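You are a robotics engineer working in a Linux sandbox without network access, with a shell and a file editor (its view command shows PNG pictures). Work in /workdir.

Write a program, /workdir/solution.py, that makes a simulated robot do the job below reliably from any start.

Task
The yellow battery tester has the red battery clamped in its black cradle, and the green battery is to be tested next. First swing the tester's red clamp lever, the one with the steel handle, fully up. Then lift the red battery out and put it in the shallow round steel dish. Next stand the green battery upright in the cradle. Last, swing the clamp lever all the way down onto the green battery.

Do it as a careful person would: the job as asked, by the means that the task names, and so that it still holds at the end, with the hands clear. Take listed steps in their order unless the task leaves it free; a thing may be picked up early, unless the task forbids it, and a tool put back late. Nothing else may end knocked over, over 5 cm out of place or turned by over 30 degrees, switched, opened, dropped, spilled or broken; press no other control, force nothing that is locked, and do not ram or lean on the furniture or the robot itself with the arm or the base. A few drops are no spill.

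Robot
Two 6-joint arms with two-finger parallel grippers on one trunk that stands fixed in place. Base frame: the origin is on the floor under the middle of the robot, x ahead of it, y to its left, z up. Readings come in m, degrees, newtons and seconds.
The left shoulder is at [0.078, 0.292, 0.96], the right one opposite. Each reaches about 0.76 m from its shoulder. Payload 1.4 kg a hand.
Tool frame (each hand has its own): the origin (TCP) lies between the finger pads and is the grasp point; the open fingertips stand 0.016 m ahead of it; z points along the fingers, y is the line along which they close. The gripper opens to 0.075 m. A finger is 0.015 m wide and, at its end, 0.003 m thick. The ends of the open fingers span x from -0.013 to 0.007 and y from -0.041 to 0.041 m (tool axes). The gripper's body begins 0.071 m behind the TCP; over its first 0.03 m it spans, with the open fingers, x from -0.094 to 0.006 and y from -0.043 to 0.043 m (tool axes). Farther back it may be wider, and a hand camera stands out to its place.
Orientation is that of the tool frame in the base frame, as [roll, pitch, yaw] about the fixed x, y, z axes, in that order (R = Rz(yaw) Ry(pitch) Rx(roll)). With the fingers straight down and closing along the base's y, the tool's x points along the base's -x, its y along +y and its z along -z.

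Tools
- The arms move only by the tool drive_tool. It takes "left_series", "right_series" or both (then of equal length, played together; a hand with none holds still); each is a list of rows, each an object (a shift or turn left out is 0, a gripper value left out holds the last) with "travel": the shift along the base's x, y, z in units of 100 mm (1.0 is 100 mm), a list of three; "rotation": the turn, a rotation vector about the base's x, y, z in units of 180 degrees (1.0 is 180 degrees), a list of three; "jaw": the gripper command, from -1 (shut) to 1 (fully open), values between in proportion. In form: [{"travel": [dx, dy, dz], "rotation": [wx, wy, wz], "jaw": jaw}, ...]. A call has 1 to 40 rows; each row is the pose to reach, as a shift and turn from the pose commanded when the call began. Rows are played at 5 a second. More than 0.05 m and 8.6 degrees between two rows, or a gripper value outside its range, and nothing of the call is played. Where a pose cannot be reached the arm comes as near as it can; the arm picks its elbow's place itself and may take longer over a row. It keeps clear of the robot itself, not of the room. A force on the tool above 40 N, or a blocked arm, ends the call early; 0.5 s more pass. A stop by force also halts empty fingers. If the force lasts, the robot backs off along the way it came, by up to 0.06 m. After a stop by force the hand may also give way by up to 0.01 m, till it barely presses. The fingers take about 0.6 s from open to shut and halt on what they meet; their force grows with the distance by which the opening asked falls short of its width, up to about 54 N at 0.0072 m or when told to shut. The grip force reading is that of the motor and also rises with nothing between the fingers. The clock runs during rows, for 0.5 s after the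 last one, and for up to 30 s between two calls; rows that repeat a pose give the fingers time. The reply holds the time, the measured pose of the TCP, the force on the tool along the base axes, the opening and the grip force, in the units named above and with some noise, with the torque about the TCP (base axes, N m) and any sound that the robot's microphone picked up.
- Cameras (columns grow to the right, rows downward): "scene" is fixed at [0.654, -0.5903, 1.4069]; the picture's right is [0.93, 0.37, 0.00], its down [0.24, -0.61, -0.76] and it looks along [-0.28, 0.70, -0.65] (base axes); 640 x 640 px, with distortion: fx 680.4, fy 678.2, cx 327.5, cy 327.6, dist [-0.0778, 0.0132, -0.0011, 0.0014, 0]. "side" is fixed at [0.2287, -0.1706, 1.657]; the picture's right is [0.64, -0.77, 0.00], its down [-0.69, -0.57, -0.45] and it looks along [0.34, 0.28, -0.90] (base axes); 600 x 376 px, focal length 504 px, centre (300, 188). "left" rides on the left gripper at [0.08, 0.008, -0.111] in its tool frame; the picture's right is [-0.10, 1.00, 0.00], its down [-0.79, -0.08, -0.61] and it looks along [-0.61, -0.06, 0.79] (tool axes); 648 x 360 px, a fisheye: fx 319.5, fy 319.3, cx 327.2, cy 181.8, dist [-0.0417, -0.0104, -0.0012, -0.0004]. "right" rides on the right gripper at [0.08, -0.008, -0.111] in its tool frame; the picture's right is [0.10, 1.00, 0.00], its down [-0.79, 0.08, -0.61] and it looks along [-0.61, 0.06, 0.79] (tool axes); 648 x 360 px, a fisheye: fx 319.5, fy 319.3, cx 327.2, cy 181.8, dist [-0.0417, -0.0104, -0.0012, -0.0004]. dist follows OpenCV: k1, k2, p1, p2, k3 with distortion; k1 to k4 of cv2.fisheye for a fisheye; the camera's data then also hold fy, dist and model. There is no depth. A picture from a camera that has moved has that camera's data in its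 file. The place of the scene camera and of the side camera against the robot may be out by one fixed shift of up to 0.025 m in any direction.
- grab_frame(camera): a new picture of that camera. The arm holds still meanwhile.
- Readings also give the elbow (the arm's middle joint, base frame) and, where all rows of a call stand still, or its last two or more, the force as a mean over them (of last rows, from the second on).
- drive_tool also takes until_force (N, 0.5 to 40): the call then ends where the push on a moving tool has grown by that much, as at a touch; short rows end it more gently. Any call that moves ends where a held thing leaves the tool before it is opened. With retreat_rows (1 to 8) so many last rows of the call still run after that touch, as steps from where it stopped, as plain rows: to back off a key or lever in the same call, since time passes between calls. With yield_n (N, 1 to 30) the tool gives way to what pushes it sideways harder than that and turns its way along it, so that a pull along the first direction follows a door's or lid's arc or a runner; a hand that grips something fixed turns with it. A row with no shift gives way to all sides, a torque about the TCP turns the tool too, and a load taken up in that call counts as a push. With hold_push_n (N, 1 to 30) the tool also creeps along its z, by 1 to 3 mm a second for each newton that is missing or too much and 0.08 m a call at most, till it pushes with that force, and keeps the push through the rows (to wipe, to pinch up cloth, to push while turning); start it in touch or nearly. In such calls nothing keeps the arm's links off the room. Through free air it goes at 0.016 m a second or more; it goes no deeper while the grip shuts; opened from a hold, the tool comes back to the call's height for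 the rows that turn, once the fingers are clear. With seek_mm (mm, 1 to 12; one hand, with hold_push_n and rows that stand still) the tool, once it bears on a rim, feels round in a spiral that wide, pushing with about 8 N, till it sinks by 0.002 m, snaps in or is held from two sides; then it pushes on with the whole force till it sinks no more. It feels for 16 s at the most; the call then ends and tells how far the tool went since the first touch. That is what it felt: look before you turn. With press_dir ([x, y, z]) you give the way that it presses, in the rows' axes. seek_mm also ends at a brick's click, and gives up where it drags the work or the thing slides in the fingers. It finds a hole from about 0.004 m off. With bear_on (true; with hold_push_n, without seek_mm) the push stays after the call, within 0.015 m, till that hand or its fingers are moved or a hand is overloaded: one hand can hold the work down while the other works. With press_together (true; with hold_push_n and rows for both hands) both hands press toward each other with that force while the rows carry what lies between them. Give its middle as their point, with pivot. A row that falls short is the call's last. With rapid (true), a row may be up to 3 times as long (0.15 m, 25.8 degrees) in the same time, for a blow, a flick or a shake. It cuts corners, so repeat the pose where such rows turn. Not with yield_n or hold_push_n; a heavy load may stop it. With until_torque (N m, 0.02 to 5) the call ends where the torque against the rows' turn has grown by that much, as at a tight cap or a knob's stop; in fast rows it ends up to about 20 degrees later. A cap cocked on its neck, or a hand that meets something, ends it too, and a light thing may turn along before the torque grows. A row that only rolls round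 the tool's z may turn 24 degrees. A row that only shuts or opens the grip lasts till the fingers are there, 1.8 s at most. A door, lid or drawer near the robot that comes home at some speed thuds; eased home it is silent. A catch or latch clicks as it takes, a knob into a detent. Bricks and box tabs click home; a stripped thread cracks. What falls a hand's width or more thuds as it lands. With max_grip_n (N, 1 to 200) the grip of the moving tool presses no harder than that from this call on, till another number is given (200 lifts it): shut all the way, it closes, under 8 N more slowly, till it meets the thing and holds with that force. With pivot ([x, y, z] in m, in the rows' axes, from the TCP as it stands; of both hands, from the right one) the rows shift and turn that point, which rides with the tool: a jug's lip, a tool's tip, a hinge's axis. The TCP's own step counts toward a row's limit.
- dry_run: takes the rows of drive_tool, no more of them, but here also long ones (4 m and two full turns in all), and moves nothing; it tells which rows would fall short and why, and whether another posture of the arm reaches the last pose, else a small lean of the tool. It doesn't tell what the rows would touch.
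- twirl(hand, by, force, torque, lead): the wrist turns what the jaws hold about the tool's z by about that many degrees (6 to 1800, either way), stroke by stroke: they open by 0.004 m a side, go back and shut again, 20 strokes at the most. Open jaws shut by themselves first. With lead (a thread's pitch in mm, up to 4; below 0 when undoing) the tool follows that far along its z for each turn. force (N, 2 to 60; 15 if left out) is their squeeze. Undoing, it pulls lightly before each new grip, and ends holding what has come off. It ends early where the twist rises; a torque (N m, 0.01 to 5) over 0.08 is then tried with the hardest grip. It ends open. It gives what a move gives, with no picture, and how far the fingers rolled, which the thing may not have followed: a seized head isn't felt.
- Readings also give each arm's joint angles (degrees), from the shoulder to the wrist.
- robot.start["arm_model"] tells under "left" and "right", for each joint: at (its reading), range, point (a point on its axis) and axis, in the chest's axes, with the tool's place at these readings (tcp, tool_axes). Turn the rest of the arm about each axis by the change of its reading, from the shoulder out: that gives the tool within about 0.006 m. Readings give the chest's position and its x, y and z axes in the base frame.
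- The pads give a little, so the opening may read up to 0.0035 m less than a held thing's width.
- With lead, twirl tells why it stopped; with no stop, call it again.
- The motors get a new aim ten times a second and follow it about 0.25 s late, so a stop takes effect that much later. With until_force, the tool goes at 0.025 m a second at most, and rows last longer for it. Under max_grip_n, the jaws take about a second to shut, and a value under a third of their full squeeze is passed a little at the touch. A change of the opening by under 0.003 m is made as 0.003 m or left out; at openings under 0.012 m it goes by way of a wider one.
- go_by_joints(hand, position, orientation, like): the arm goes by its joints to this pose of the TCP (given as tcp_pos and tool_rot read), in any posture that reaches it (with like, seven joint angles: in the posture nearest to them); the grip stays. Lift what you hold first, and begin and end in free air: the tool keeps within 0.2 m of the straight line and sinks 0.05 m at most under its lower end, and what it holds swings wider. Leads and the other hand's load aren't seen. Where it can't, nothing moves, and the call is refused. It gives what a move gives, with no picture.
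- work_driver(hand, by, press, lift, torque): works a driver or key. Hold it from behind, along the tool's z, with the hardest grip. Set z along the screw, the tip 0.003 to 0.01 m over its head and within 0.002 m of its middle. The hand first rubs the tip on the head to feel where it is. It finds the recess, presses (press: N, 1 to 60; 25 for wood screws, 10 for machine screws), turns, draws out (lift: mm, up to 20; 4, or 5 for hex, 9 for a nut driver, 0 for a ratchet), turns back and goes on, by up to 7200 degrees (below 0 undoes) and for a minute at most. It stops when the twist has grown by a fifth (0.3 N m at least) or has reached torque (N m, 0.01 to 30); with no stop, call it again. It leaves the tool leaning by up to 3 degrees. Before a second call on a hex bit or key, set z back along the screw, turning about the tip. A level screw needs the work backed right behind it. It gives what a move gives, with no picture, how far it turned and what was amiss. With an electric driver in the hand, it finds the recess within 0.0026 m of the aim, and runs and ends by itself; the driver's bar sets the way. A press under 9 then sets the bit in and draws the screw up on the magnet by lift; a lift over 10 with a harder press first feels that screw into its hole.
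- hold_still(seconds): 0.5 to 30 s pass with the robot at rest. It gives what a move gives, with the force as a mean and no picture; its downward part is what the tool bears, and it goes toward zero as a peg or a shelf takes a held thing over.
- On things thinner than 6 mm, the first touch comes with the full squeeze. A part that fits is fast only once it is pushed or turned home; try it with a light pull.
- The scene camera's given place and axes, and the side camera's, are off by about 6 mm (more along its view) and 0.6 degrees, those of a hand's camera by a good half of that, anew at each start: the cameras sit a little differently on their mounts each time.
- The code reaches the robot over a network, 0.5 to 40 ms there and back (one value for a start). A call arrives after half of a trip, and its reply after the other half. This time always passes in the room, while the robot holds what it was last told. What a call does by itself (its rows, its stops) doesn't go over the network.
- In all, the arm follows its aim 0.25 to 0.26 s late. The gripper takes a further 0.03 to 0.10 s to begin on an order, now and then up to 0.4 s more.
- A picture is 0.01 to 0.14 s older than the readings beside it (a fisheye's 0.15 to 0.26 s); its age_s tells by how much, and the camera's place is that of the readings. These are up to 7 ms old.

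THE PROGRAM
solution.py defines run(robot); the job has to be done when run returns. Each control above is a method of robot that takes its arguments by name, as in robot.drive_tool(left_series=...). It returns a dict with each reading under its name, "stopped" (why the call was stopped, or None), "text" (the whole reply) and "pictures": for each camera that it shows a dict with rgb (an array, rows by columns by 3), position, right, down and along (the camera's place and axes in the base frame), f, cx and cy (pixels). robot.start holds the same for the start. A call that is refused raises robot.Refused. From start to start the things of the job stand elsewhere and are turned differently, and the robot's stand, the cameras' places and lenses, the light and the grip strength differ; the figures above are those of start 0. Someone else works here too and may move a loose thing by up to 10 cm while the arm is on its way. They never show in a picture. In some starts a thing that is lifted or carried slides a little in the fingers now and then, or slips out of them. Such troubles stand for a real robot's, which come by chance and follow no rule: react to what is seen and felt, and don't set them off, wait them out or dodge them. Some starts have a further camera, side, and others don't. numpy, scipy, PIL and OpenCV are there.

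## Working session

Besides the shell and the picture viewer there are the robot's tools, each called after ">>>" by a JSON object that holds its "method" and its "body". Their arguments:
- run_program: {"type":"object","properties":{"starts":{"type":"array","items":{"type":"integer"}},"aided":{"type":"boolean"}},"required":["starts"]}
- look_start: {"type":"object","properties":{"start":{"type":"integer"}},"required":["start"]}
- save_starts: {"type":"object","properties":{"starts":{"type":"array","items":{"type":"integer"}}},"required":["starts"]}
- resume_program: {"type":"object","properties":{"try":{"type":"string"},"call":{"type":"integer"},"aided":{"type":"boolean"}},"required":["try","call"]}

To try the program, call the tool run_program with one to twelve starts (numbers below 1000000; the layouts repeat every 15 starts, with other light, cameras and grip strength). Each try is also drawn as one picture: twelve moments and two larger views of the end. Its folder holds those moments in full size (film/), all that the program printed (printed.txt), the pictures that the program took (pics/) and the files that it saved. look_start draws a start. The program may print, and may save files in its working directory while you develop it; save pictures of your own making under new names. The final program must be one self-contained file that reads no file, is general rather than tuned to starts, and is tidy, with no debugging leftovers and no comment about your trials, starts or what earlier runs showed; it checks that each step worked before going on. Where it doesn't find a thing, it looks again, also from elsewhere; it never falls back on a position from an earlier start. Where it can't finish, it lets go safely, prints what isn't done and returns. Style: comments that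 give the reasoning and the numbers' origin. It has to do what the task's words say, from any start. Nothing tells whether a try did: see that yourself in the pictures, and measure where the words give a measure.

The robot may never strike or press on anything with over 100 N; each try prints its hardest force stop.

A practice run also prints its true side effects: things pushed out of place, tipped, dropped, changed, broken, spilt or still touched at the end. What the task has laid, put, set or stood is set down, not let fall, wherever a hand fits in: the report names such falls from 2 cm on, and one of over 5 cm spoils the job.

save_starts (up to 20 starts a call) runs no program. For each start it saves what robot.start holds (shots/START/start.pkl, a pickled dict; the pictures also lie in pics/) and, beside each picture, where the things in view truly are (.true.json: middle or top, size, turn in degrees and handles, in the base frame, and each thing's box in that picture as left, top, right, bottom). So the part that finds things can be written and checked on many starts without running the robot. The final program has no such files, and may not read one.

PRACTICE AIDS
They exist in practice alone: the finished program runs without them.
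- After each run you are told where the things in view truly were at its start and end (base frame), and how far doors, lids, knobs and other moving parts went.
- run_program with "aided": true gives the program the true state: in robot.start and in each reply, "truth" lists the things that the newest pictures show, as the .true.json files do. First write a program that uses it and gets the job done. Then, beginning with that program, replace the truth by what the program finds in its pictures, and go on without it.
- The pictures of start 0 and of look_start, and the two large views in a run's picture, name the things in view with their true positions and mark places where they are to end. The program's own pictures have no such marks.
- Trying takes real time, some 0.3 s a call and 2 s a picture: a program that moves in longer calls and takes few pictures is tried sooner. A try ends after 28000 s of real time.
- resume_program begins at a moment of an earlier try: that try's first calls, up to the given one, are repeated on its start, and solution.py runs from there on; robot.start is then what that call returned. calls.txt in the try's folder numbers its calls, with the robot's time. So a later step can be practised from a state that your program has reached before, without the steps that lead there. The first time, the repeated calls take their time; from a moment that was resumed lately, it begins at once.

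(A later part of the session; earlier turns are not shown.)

View /workdir/v/a.png

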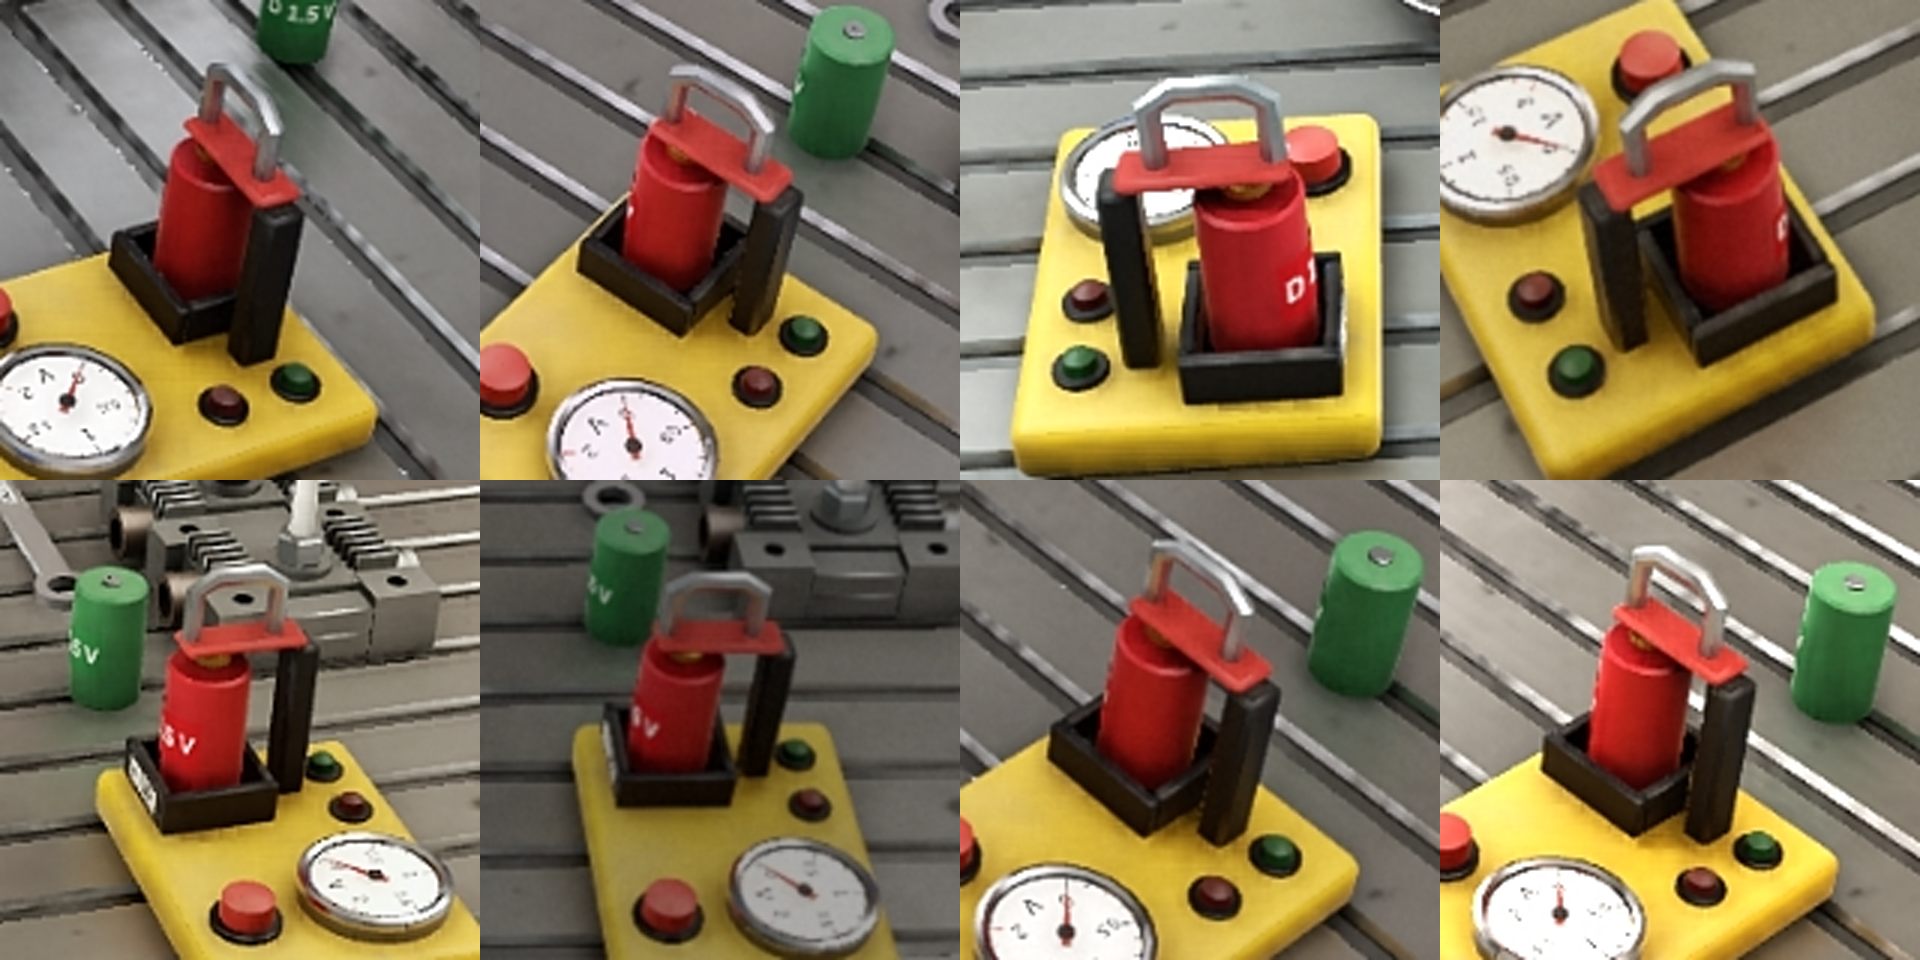

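View /workdir/v/b.png

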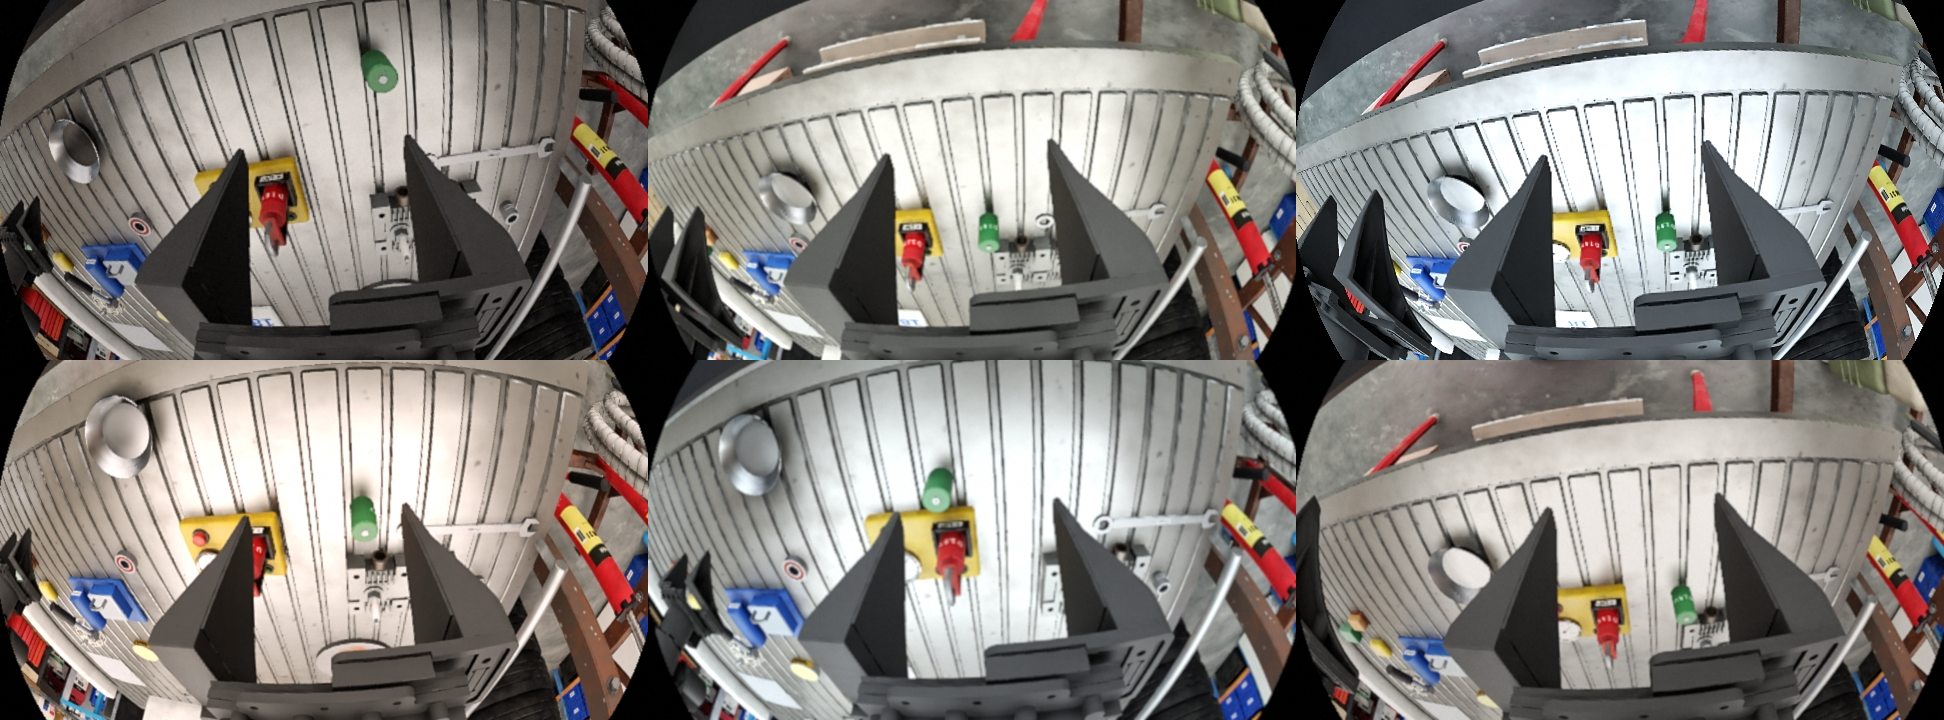

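```bash
cd /workdir; cat > kin.py <<'E'
import numpy as np, pickle
from scipy.spatial.transform import Rotation as Rot
def tool_R(tilt,yaw,roll=0):
    return Rot.from_euler('z',yaw,degrees=True).as_matrix()@Rot.from_euler('y',-tilt,degrees=True).as_matrix()@np.diag([-1.,1,-1])@Rot.from_euler('z',roll,degrees=True).as_matrix()
class Kin:
    def __init__(s,st,h):
        m=st['arm_model'][h]; i=[0,1,3,4,5,6]
        s.at=np.radians(m['at'])[i]; s.lim=np.radians(m['range'])[i]
        s.pt=np.array(m['point'])[i]+st['chest position']; s.ax=np.array(m['axis'])[i]; s.ax/=np.linalg.norm(s.ax,axis=1)[:,None]
        s.p=np.array(m['tcp'])+st['chest position']; s.R=Rot.from_matrix(np.array(m['tool_axes']).T).as_matrix()
    def fk(s,q):
        R=np.eye(3);t=np.zeros(3);P=[];A=[]
        for k in range(6):
            P.append(R@s.pt[k]+t);A.append(R@s.ax[k])
            Q=Rot.from_rotvec(s.ax[k]*(q[k]-s.at[k])).as_matrix()
            t=t+R@(s.pt[k]-Q@s.pt[k]);R=R@Q
        return R@s.p+t,R@s.R,np.array(P),np.array(A)
    def ik(s,p,R,q=None):
        q=s.at.copy() if q is None else q.copy()
        for it in range(60):
            pp,RR,P,A=s.fk(q)
            e=np.r_[p-pp,0.2*Rot.from_matrix(R@RR.T).as_rotvec()]
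            if np.linalg.norm(e)<2e-4:break
            J=np.vstack([np.cross(A,pp-P).T,0.2*A.T])
            d=np.linalg.solve(J.T@J+1e-4*np.eye(6),J.T@e); d*=min(1,0.3/abs(d).max())
            q=np.clip(q+d,s.lim[:,0],s.lim[:,1])
        return q,np.linalg.norm(e)
if __name__=='__main__':
    st=pickle.load(open('shots/0/start.pkl','rb'))
    L=Kin(st,'left');Rr=Kin(st,'right')
    def rng(K,p,yaw):
        ok=[(t,K.ik(np.array(p),tool_R(t,yaw))) for t in range(-40,95,5)]
        ok=[(t,q) for t,(q,e) in ok if e<1e-3]
        return (ok[0][0],ok[-1][0],np.degrees(ok[0][1]).round().tolist()) if ok else None
    for c in [(0.6,0.061),(0.55,-0.04),(0.45,0.118),(0.5,0.178),(0.6,0.111)]:
        for nm,d in [('bat',(0,0,.853)),('lift',(0,0,.90)),('h0',(0.008,0,.904)),('hmid',(0.04,0,.916)),('h100',(.072,0,.897))]:
            p=np.array([c[0],c[1],0])+d
            print(c,nm,'L0',rng(L,p,0),'L-25',rng(L,p,-25),'R35',rng(Rr,p,35))
    for p in [(0.46,-0.26,.83),(0.51,-0.18,.83),(0.287,-0.153,.83),(0.313,-0.014,.83)]:
        print(p,rng(L,p,np.degrees(np.arctan2(p[1]-.3,p[0]-.06))),rng(Rr,p,np.degrees(np.arctan2(p[1]+.3,p[0]-.06))))
E
python3 kin.py
```

```text
(0.6, 0.061) bat L0 (30, 90, [26.0, 68.0, 30.0, 54.0, 103.0, 23.0]) L-25 (30, 90, [24.0, 63.0, 39.0, 47.0, 89.0, -1.0]) R35 (45, 90, [34.0, 65.0, 43.0, 27.0, 89.0, -1.0])
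(0.6, 0.061) lift L0 (35, 90, [26.0, 59.0, 38.0, 51.0, 105.0, 22.0]) L-25 (30, 90, [24.0, 71.0, 14.0, 65.0, 89.0, -1.0]) R35 (45, 90, [34.0, 66.0, 31.0, 39.0, 89.0, -1.0])
(0.6, 0.061) h0 L0 (35, 90, [26.0, 64.0, 27.0, 56.0, 105.0, 22.0]) L-25 (35, 90, [23.0, 59.0, 39.0, 48.0, 89.0, -1.0]) R35 (50, 90, [33.0, 60.0, 44.0, 26.0, 89.0, -1.0])
(0.6, 0.061) hmid L0 (45, 90, [26.0, 60.0, 38.0, 40.0, 108.0, 19.0]) L-25 (40, 90, [22.0, 67.0, 22.0, 51.0, 88.0, -2.0]) R35 (55, 90, [31.0, 66.0, 34.0, 26.0, 87.0, -2.0])
(0.6, 0.061) h100 L0 (50, 90, [25.0, 65.0, 34.0, 33.0, 109.0, 17.0]) L-25 (45, 90, [21.0, 75.0, 14.0, 47.0, 87.0, -3.0]) R35 (60, 90, [30.0, 74.0, 25.0, 21.0, 85.0, -3.0])
(0.55, -0.04) bat L0 (35, 90, [38.0, 66.0, 35.0, 50.0, 111.0, 33.0]) L-25 (30, 90, [36.0, 68.0, 31.0, 52.0, 95.0, 9.0]) R35 (20, 90, [28.0, 68.0, 29.0, 64.0, 88.0, -7.0])
(0.55, -0.04) lift L0 (40, 90, [39.0, 59.0, 40.0, 48.0, 114.0, 32.0]) L-25 (35, 90, [36.0, 58.0, 40.0, 47.0, 96.0, 9.0]) R35 (25, 90, [28.0, 58.0, 37.0, 60.0, 87.0, -7.0])
(0.55, -0.04) h0 L0 (40, 90, [39.0, 63.0, 32.0, 52.0, 114.0, 32.0]) L-25 (35, 90, [35.0, 62.0, 31.0, 52.0, 96.0, 9.0]) R35 (25, 90, [27.0, 63.0, 26.0, 66.0, 87.0, -7.0])
(0.55, -0.04) hmid L0 (50, 90, [38.0, 59.0, 41.0, 37.0, 118.0, 27.0]) L-25 (45, 90, [34.0, 56.0, 45.0, 34.0, 96.0, 6.0]) R35 (35, 90, [25.0, 56.0, 41.0, 49.0, 84.0, -8.0])
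(0.55, -0.04) h100 L0 (55, 90, [37.0, 64.0, 40.0, 28.0, 120.0, 23.0]) L-25 (45, 90, [32.0, 75.0, 14.0, 47.0, 95.0, 5.0]) R35 (40, 90, [23.0, 60.0, 40.0, 41.0, 83.0, -9.0])
(0.45, 0.118) bat L0 (-10, 80, [22.0, 64.0, 39.0, 87.0, 86.0, 21.0]) L-25 (-5, 80, [25.0, 58.0, 49.0, 78.0, 90.0, 0.0]) R35 (25, 90, [48.0, 65.0, 34.0, 56.0, 95.0, 12.0])
(0.45, 0.118) lift L0 (-5, 85, [22.0, 56.0, 41.0, 87.0, 88.0, 22.0]) L-25 (0, 85, [25.0, 50.0, 51.0, 79.0, 90.0, 0.0]) R35 (30, 90, [48.0, 57.0, 42.0, 53.0, 96.0, 11.0])
(0.45, 0.118) h0 L0 (0, 90, [22.0, 51.0, 48.0, 81.0, 90.0, 22.0]) L-25 (0, 85, [25.0, 53.0, 45.0, 82.0, 90.0, -0.0]) R35 (30, 90, [47.0, 59.0, 35.0, 56.0, 96.0, 11.0])
(0.45, 0.118) hmid L0 (5, 90, [22.0, 57.0, 33.0, 85.0, 92.0, 22.0]) L-25 (5, 90, [23.0, 58.0, 31.0, 85.0, 90.0, -2.0]) R35 (35, 90, [45.0, 62.0, 30.0, 54.0, 96.0, 8.0])
(0.45, 0.118) h100 L0 (10, 90, [21.0, 61.0, 30.0, 79.0, 94.0, 21.0]) L-25 (10, 90, [22.0, 61.0, 30.0, 79.0, 89.0, -3.0]) R35 (40, 90, [43.0, 61.0, 37.0, 42.0, 95.0, 6.0])
(0.5, 0.178) bat L0 (0, 85, [14.0, 59.0, 45.0, 76.0, 90.0, 14.0]) L-25 (0, 80, [16.0, 60.0, 44.0, 76.0, 90.0, -9.0]) R35 (45, 90, [49.0, 66.0, 40.0, 30.0, 100.0, 10.0])
(0.5, 0.178) lift L0 (5, 90, [15.0, 52.0, 48.0, 76.0, 91.0, 15.0]) L-25 (5, 85, [16.0, 52.0, 47.0, 76.0, 89.0, -9.0]) R35 (45, 90, [49.0, 68.0, 25.0, 42.0, 100.0, 10.0])
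(0.5, 0.178) h0 L0 (5, 90, [14.0, 55.0, 40.0, 80.0, 91.0, 14.0]) L-25 (5, 90, [16.0, 55.0, 40.0, 80.0, 89.0, -9.0]) R35 (50, 90, [49.0, 61.0, 42.0, 28.0, 101.0, 9.0])
(0.5, 0.178) hmid L0 (15, 90, [14.0, 51.0, 44.0, 70.0, 94.0, 14.0]) L-25 (15, 90, [14.0, 51.0, 45.0, 69.0, 87.0, -10.0]) R35 (55, 90, [47.0, 63.0, 38.0, 25.0, 100.0, 7.0])
(0.5, 0.178) h100 L0 (20, 90, [14.0, 55.0, 43.0, 63.0, 95.0, 13.0]) L-25 (20, 90, [13.0, 55.0, 44.0, 62.0, 86.0, -11.0]) R35 (60, 90, [45.0, 67.0, 38.0, 15.0, 98.0, 5.0])
(0.6, 0.111) bat L0 (25, 90, [20.0, 67.0, 31.0, 59.0, 98.0, 19.0]) L-25 (25, 90, [19.0, 65.0, 35.0, 55.0, 87.0, -5.0]) R35 (50, 90, [38.0, 72.0, 33.0, 26.0, 92.0, 2.0])
(0.6, 0.111) lift L0 (30, 90, [21.0, 58.0, 38.0, 55.0, 100.0, 18.0]) L-25 (30, 90, [19.0, 56.0, 42.0, 52.0, 87.0, -5.0]) R35 (55, 90, [38.0, 63.0, 42.0, 20.0, 92.0, 2.0])
(0.6, 0.111) h0 L0 (30, 90, [21.0, 64.0, 27.0, 61.0, 100.0, 18.0]) L-25 (30, 90, [19.0, 60.0, 33.0, 56.0, 87.0, -6.0]) R35 (55, 90, [37.0, 66.0, 35.0, 24.0, 92.0, 1.0])
(0.6, 0.111) hmid L0 (40, 90, [20.0, 58.0, 38.0, 45.0, 103.0, 16.0]) L-25 (40, 90, [17.0, 56.0, 43.0, 41.0, 85.0, -6.0]) R35 (60, 90, [35.0, 77.0, 14.0, 29.0, 90.0, 0.0])
(0.6, 0.111) h100 L0 (45, 90, [20.0, 64.0, 35.0, 38.0, 104.0, 14.0]) L-25 (45, 90, [16.0, 61.0, 41.0, 34.0, 84.0, -6.0]) R35 (70, 90, [34.0, 74.0, 32.0, 4.0, 89.0, -0.0])
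(0.46, -0.26, 0.83) (50, 90, [54.0, 80.0, 20.0, 29.0, 90.0, 0.0]) (-15, 75, [6.0, 63.0, 47.0, 85.0, 90.0, -0.0])
(0.51, -0.18, 0.83) (45, 90, [47.0, 70.0, 39.0, 27.0, 90.0, 0.0]) (0, 80, [15.0, 64.0, 41.0, 75.0, 90.0, -0.0])
(0.287, -0.153, 0.83) (10, 85, [63.0, 63.0, 41.0, 65.0, 90.0, 0.0]) (-40, 55, [33.0, 56.0, 77.0, 87.0, 90.0, 0.0])
(0.313, -0.014, 0.83) (-15, 75, [51.0, 64.0, 46.0, 85.0, 90.0, 0.0]) (-20, 75, [49.0, 63.0, 49.0, 88.0, 90.0, 0.0])
```

```bash
cd /workdir; cat > solution.py <<'E'
import numpy as np, pickle
from scipy.spatial.transform import Rotation as Rot
def tool_R(tilt,yaw,roll=0):
    return Rot.from_euler('z',yaw,degrees=True).as_matrix()@Rot.from_euler('y',-tilt,degrees=True).as_matrix()@np.diag([-1.,1,-1])@Rot.from_euler('z',roll,degrees=True).as_matrix()
S={}
LOG=[]
def pose(h): return np.array(S['r'][h+'_tcp_pos']),Rot.from_euler('xyz',S['r'][h+'_tool_rot'],degrees=True).as_matrix()
def go(robot,h,p,R,jaw=None,step=0.03,hold=1,**kw):
    p0,R0=pose(h);d=np.array(p)-p0;w=Rot.from_matrix(R@R0.T).as_rotvec()
    n=int(max(1,np.ceil(np.linalg.norm(d)/step),np.ceil(np.degrees(np.linalg.norm(w))/6)))
    rows=[dict(travel=(d*min(1,i/n)*10).tolist(),rotation=(w*min(1,i/n)/np.pi).tolist()) for i in range(1,n+1+hold)]
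    if jaw is not None:
        for r in rows:r['jaw']=jaw
    r=robot.drive_tool(**{h+'_series':rows},**kw);S['r']=r
    p1,R1=pose(h)
    print('go',h,np.round(p,3),'err',np.round((p1-p)*1000,1),np.round(np.degrees(Rot.from_matrix(R1@R.T).as_rotvec()),1),'F',r[h+'_ft_force'],r['stopped'],list(r['pictures']),r['time'])
    return r
def shot(robot,c):
    r=robot.grab_frame(camera=c);LOG.append((c,r,S['r']));return r
def run(robot):
    S['r']=robot.start
    T={t['name']:t for t in robot.start['truth']}
    c=np.array(T['battery tester cradle']['top'])
    for i,(d,t,y) in enumerate([((-0.06,0,0.17),20,0),((-0.06,0,0.12),45,0),((-0.05,0,0.07),45,0),((-0.04,0.05,0.10),40,-45),((0.0,0.03,0.16),20,-70),((0.05,-0.01,0.17),20,-10),((-0.03,-0.05,0.15),35,30)]):
        p=c+d;R=tool_R(t,y)
        r=go(robot,'left',p,R)
        if i==0:print(r['text'])
        r=go(robot,'left',p,R)
        r=shot(robot,'left')
        if i==0:print(r['text'],list(r))
        if i in(1,2,3):shot(robot,'scene')
    p=c+(-0.08,0,0.12);R=tool_R(45,0)
    go(robot,'left',p+(0,0,.04),R)
    for j in (0.2,-0.2,-1):
        go(robot,'left',p,R,jaw=j,hold=4);shot(robot,'left');print(S['r']['left_opening'],S['r']['left_grip_force'])
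    shot(robot,'scene')
    pickle.dump((robot.start,LOG),open('log.pkl','wb'))
E
```

```text
(no output)
```

>>> {"method": "run_program", "body": {"starts": [11], "aided": true}}

```text
start 11: the program ran to its end; ended at 23 s after 32 calls; force stops 0; side effects: none; picture: runs/002_start11/film.png
truly, at the start (base frame, m): battery tester contact arm middle [0.509, 0.061, 0.884], turned to 1.2 degrees (shut 0.0, open 100.0); torch battery middle [0.499, 0.061, 0.837], turned -90.0 degrees; steel parts dish middle [0.41, -0.16, 0.793], turned -90.0 degrees; torch battery middle [0.5, 0.18, 0.81], turned -90.0 degrees; battery tester cradle top [0.499, 0.061, 0.807], turned -90.0 degrees; battery tester test button middle [0.487, -0.023, 0.811], slid to -0.0 (shut 0.0, open 0.005); battery tester middle [0.52, 0.017, 0.826], turned -90.0 degrees; new spark plug middle [0.61, 0.225, 0.829], turned -90.0 degrees; combination spanner middle [0.51, 0.382, 0.783], turned -90.0 degrees; dry ball bearing middle [0.55, -0.22, 0.787], turned -90.0 degrees; old spark plug middle [0.61, 0.315, 0.829], turned -90.0 degrees; cylinder head middle [0.61, 0.27, 0.799], turned -90.0 degrees
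truly, at the end (base frame, m): battery tester contact arm middle [0.509, 0.061, 0.884], turned to 1.2 degrees (shut 0.0, open 100.0); torch battery middle [0.499, 0.061, 0.837], turned -90.0 degrees; steel parts dish middle [0.41, -0.16, 0.793], turned -90.0 degrees; torch battery middle [0.5, 0.18, 0.81], turned -90.0 degrees; battery tester cradle top [0.499, 0.061, 0.807], turned -90.0 degrees; battery tester test button middle [0.487, -0.023, 0.811], slid to -0.0 (shut 0.0, open 0.005); battery tester middle [0.52, 0.017, 0.826], turned -90.0 degrees; new spark plug middle [0.61, 0.225, 0.829], turned -90.0 degrees; dry ball bearing middle [0.55, -0.22, 0.787], turned -90.0 degrees; cylinder head middle [0.61, 0.27, 0.799], turned -90.0 degrees; old spark plug middle [0.61, 0.315, 0.829], turned -90.0 degrees; combination spanner middle [0.51, 0.382, 0.783], turned -90.0 degrees; bearing packer lid middle [0.646, -0.325, 0.827], turned to -0.0 degrees (shut 0.0, open 100.0)
truly, parts that move: battery tester contact arm turns from 0 (shut) to 100 (open) degrees: 1.2 at the start, 1.2 to 1.2 on the way, 1.2 at the end; battery tester test button slides from 0 (shut) to 5 (open) mm: -0 at the start, -0 to -0 on the way, -0 at the end; bearing packer lid turns from 0 (shut) to 100 (open) degrees: -0 at the start, -0 to -0 on the way, -0 at the end
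.0639, 0.9785]
left_tool_rot: [-179.8, 19.3, 180.0]
left_ft_force: [-5.7, 4.7, -2.7]
left_ft_torque: [0.0, 0.03, -0.06]
left_opening: 0.0749
left_grip_force: 0.1
left_joint angles: [33.0, 32.5, 0.0, 62.6, 68.4, 100.2, 31.5]
left_elbow: [0.196, 0.2122, 1.183]
right_tcp_pos: [0.2638, -0.0722, 1.0252]
right_tool_rot: [-180.0, 0.5, -179.9]
right_ft_force: [0.6, 0.7, 0.1]
right_ft_torque: [-0.01, -0.01, -0.03]
right_opening: 0.0749
right_grip_force: 0.0
right_joint angles: [42.7, 14.9, 0.0, 77.2, 87.5, 90.3, 42.6]
right_elbow: [0.1249, -0.24, 1.2151]
left joints allow a turn about the tool's z of: [40.0, -80.0]
chest position: [0.0002, 0.0001, 0.9601]
chest axes: [[1.0, 0.0, 0.0], [0.0, 1.0, 0.0], [0.0, 0.0, 1.0]]
go left [0.439 0.061 0.977] err [ 1.3 -1.   0.6] [-0.2 -0.3 -0.3] F [-5.1, 3.9, -2.0] None [] 3.1
taken ['stopped', 'text', 'taken', 'truth', 'pictures']
go left [0.439 0.061 0.927] err [ 2.4 -2.6 -6.2] [0.3 0.5 0.8] F [4.5, -3.2, 0.0] None [] 4.8
go left [0.439 0.061 0.927] err [-0.1  0.7  0.1] [ 0.1 -0.5  0.1] F [3.1, -2.2, -0.4] None [] 5.7
go left [0.449 0.061 0.877] err [-0.2 -2.5  9.7] [-0.7 -1.   0.1] F [0.0, -1.3, 0.9] None [] 6.8
go left [0.449 0.061 0.877] err [0.8 0.7 0.1] [-0.1 -0.1 -0.4] F [0.1, -0.7, 1.5] None [] 7.8
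go left [0.459 0.111 0.907] err [ -3.8   2.  -11. ] [1.1 0.7 0.1] F [-2.4, -0.6, -3.0] None [] 10.1
go left [0.459 0.111 0.907] err [-0.1  0.  -3.9] [ 0.4  0.4 -0.2] F [-0.7, -0.6, -2.6] None [] 11.0
go left [0.499 0.091 0.967] err [ 1.7  1.1 13.9] [-1.6 -0.9  0.2] F [-4.3, 1.9, -2.2] None [] 13.0
go left [0.499 0.091 0.967] err [ 0.8 -0.8  1.8] [-0.1 -0.1 -0.1] F [-2.3, 0.9, 0.2] None [] 13.9
go left [0.549 0.051 0.977] err [-31.9  26.6  -5.1] [ -0.4  -0.3 -38.8] F [1.7, 0.4, 1.7] None [] 15.4
go left [0.549 0.051 0.977] err [-30.8  26.  -10.6] [ -0.2   0.4 -35.9] F [-4.0, 2.3, -0.7] None [] 16.1
go left [0.469 0.011 0.957] err [11.8 14.5  1.8] [  0.2   4.3 -18.1] F [1.4, 0.4, -0.1] None [] 18.8
go left [0.469 0.011 0.957] err [11.3 13.5  1.6] [  0.2   4.2 -17.8] F [-0.1, 1.7, -0.1] None [] 19.6
go left [0.419 0.061 0.967] err [ 61.3 -36.5  -8.4] [ 0.2 13.9 12.3] F [-1.0, 2.1, -0.6] None [] 20.3
go left [0.419 0.061 0.927] err [ 61.6 -36.3  31.7] [ 0.2 13.8 12.5] F [-2.6, 2.3, -0.7] None [] 21.0
0.045 0.0
go left [0.419 0.061 0.927] err [ 61.8 -36.2  32. ] [ 0.1 13.8 12.4] F [2.1, 0.0, 1.7] None [] 21.7
0.0299 0.0
go left [0.419 0.061 0.927] err [ 60.3 -35.5  32.3] [ 0.5 14.1 12.4] F [-4.8, 4.7, -2.8] None [] 22.9
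0.0 45.3
```

```bash
cd /workdir; ls runs runs/002_start11 runs/002_start11/pics; cat runs/002_start11/calls.txt | cut -c1-200; head -12 runs/002_start11/printed.txt
```

```text
runs:
002_start11

runs/002_start11:
calls.txt
film
film.png
log.pkl
pics
printed.txt
solution.py

runs/002_start11/pics:
000_left.json
000_left.png
000_right.json
000_right.png
000_scene.json
000_scene.png
000_side.json
000_side.png
003_left.json
003_left.png
007_left.json
007_left.png
008_scene.json
008_scene.png
011_left.json
011_left.png
012_scene.json
012_scene.png
015_left.json
015_left.png
016_scene.json
016_scene.png
019_left.json
019_left.png
023_left.json
023_left.png
026_left.json
026_left.png
029_left.json
029_left.png
032_left.json
032_left.png
034_left.json
034_left.png
035_scene.json
035_scene.png
1 2.2 s drive_tool
2 3.1 s drive_tool
3 3.1 s grab_frame
4 4.8 s drive_tool
5 5.7 s drive_tool
6 5.7 s grab_frame
7 5.7 s grab_frame
8 6.8 s drive_tool
9 7.8 s drive_tool
10 7.8 s grab_frame
11 7.8 s grab_frame
12 10.1 s drive_tool
13 11.0 s drive_tool
14 11.0 s grab_frame
15 11.0 s grab_frame
16 13.0 s drive_tool
17 13.9 s drive_tool
18 13.9 s grab_frame
19 15.4 s drive_tool
20 16.1 s drive_tool
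21 16.1 s grab_frame
22 18.8 s drive_tool
23 19.6 s drive_tool
24 19.6 s grab_frame
25 20.3 s drive_tool
26 21.0 s drive_tool
27 21.0 s grab_frame
28 21.7 s drive_tool
29 21.7 s grab_frame
30 22.9 s drive_tool
31 22.9 s grab_frame
32 22.9 s grab_frame
go left [0.439 0.061 0.977] err [-3.1  2.9  1.5] [-0.2  0.7 -0.1] F [-5.7, 4.7, -2.7] None [] 2.2
time: 2.2
left_tcp_pos: [0.4359, 0.0639, 0.9785]
left_tool_rot: [-179.8, 19.3, 180.0]
left_ft_force: [-5.7, 4.7, -2.7]
left_ft_torque: [0.0, 0.03, -0.06]
left_opening: 0.0749
left_grip_force: 0.1
left_joint angles: [33.0, 32.5, 0.0, 62.6, 68.4, 100.2, 31.5]
left_elbow: [0.196, 0.2122, 1.183]
right_tcp_pos: [0.2638, -0.0722, 1.0252]
right_tool_rot: [-180.0, 0.5, -179.9]
```

View /workdir/runs/002_start11/film.png

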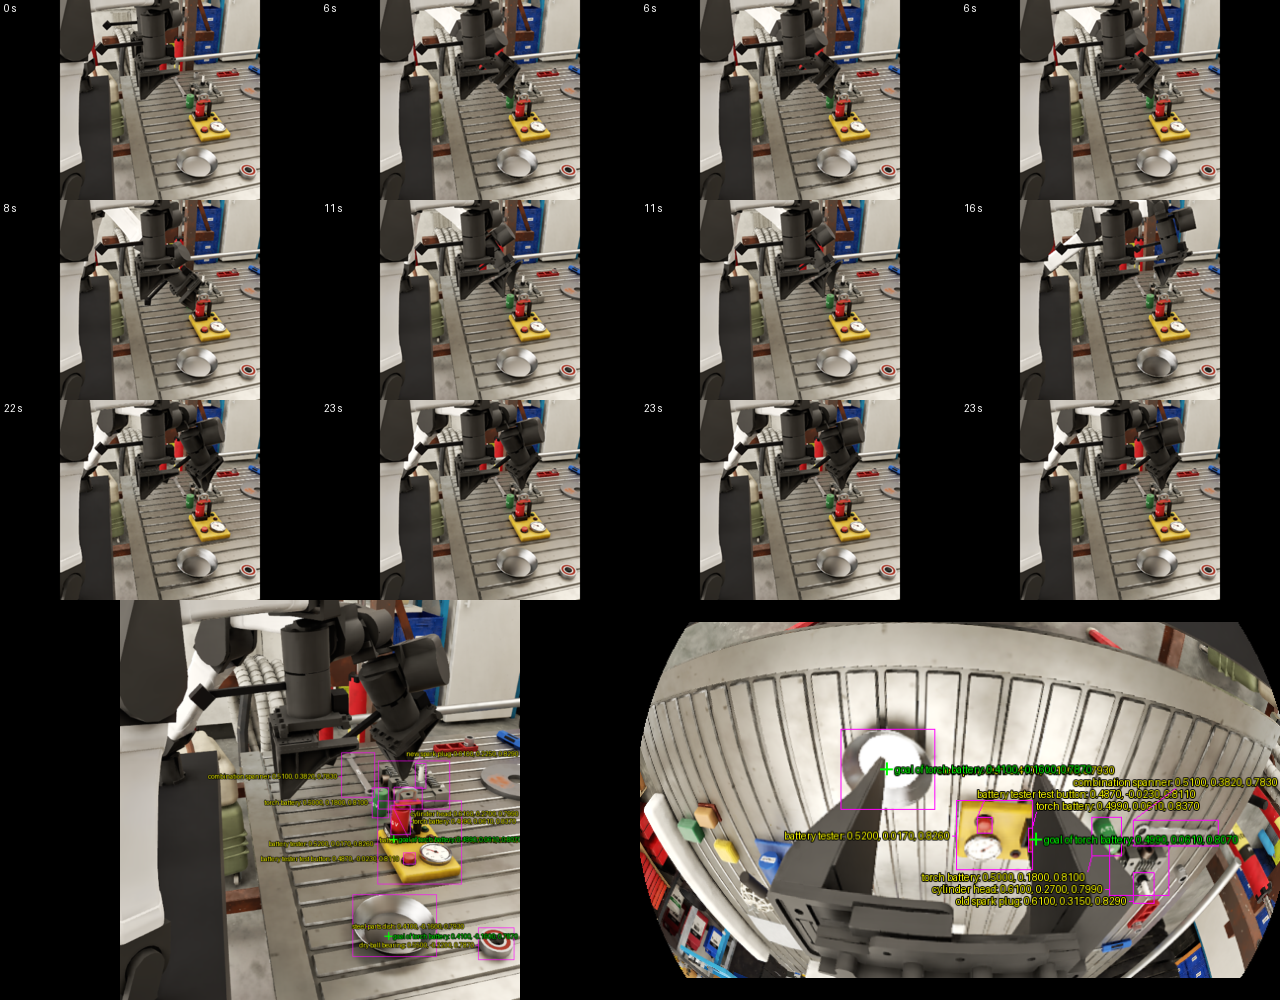

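```bash
cd /workdir; python3 -c "
import cv2,numpy as np,pickle
st,L=pickle.load(open('runs/002_start11/log.pkl','rb'))
for c,r,m in L[7:12]: print(c,[l for l in m['text'].split('\n') if not l.startswith(('left_','right_','chest'))], m['left_joint angles'])
print(L[0][1]['pictures']['left'].keys())
d='runs/002_start11/pics/'
ims=[cv2.resize(cv2.imread(d+f'{n}_left.png')[::-1,::-1],None,fx=1.5,fy=1.5,interpolation=cv2.INTER_CUBIC) for n in ('003','007','011','015','019','034')]
cv2.imwrite('v/a.png',np.vstack([np.hstack(ims[i:i+2]) for i in (0,2,4)]))
cv2.imwrite('v/b.png',np.hstack([cv2.resize(cv2.imread(d+f'{n}_scene.png')[100:480,180:560],None,fx=2,fy=2,interpolation=cv2.INTER_CUBIC) for n in ('008','012')]))
"
```

```text
left ['time: 13.9', "left joints allow a turn about the tool's z of: [70.0, -170.0]"] [24.2, 48.3, 0.0, 37.8, 79.5, 75.8, -44.1]
left ['time: 16.1', "left hand out of reach, approached as far as the arm can: row 1 (row 1: the arm can't take that pose from this posture; short by 0.005 m and 3.0 degrees)", "left joints allow a turn about the tool's z of: [100.0, -10.0]"] [25.2, 59.2, 0.0, 18.0, 84.3, 82.8, -19.5]
left ['time: 19.6', 'left hand out of reach, approached as far as the arm can: row 1 (row 1: the arm would meet the other arm; short by 0.004 m and 4.0 degrees)', "left joints allow a turn about the tool's z of: [0.0, -70.0]"] [37.8, 42.5, 0.0, 52.4, 64.9, 114.4, 45.0]
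left ['time: 21.0', 'left hand out of reach, approached as far as the arm can: row 1 (row 1: the arm would meet the other arm; short by 0.019 m and 5.0 degrees)', "left joints allow a turn about the tool's z of: [0.0, -70.0]"] [37.8, 42.6, 0.0, 52.4, 64.9, 114.5, 45.2]
left ['time: 21.7', 'left hand out of reach, approached as far as the arm can: row 1 (row 1: the arm would meet the other arm; short by 0.019 m and 5.0 degrees)', "left joints allow a turn about the tool's z of: [0.0, -70.0]"] [37.8, 42.5, 0.0, 52.4, 64.8, 114.5, 45.2]
dict_keys(['position', 'right', 'down', 'along', 'f', 'cx', 'cy', 'fy', 'dist', 'model', 'age_s', 'rgb'])
```

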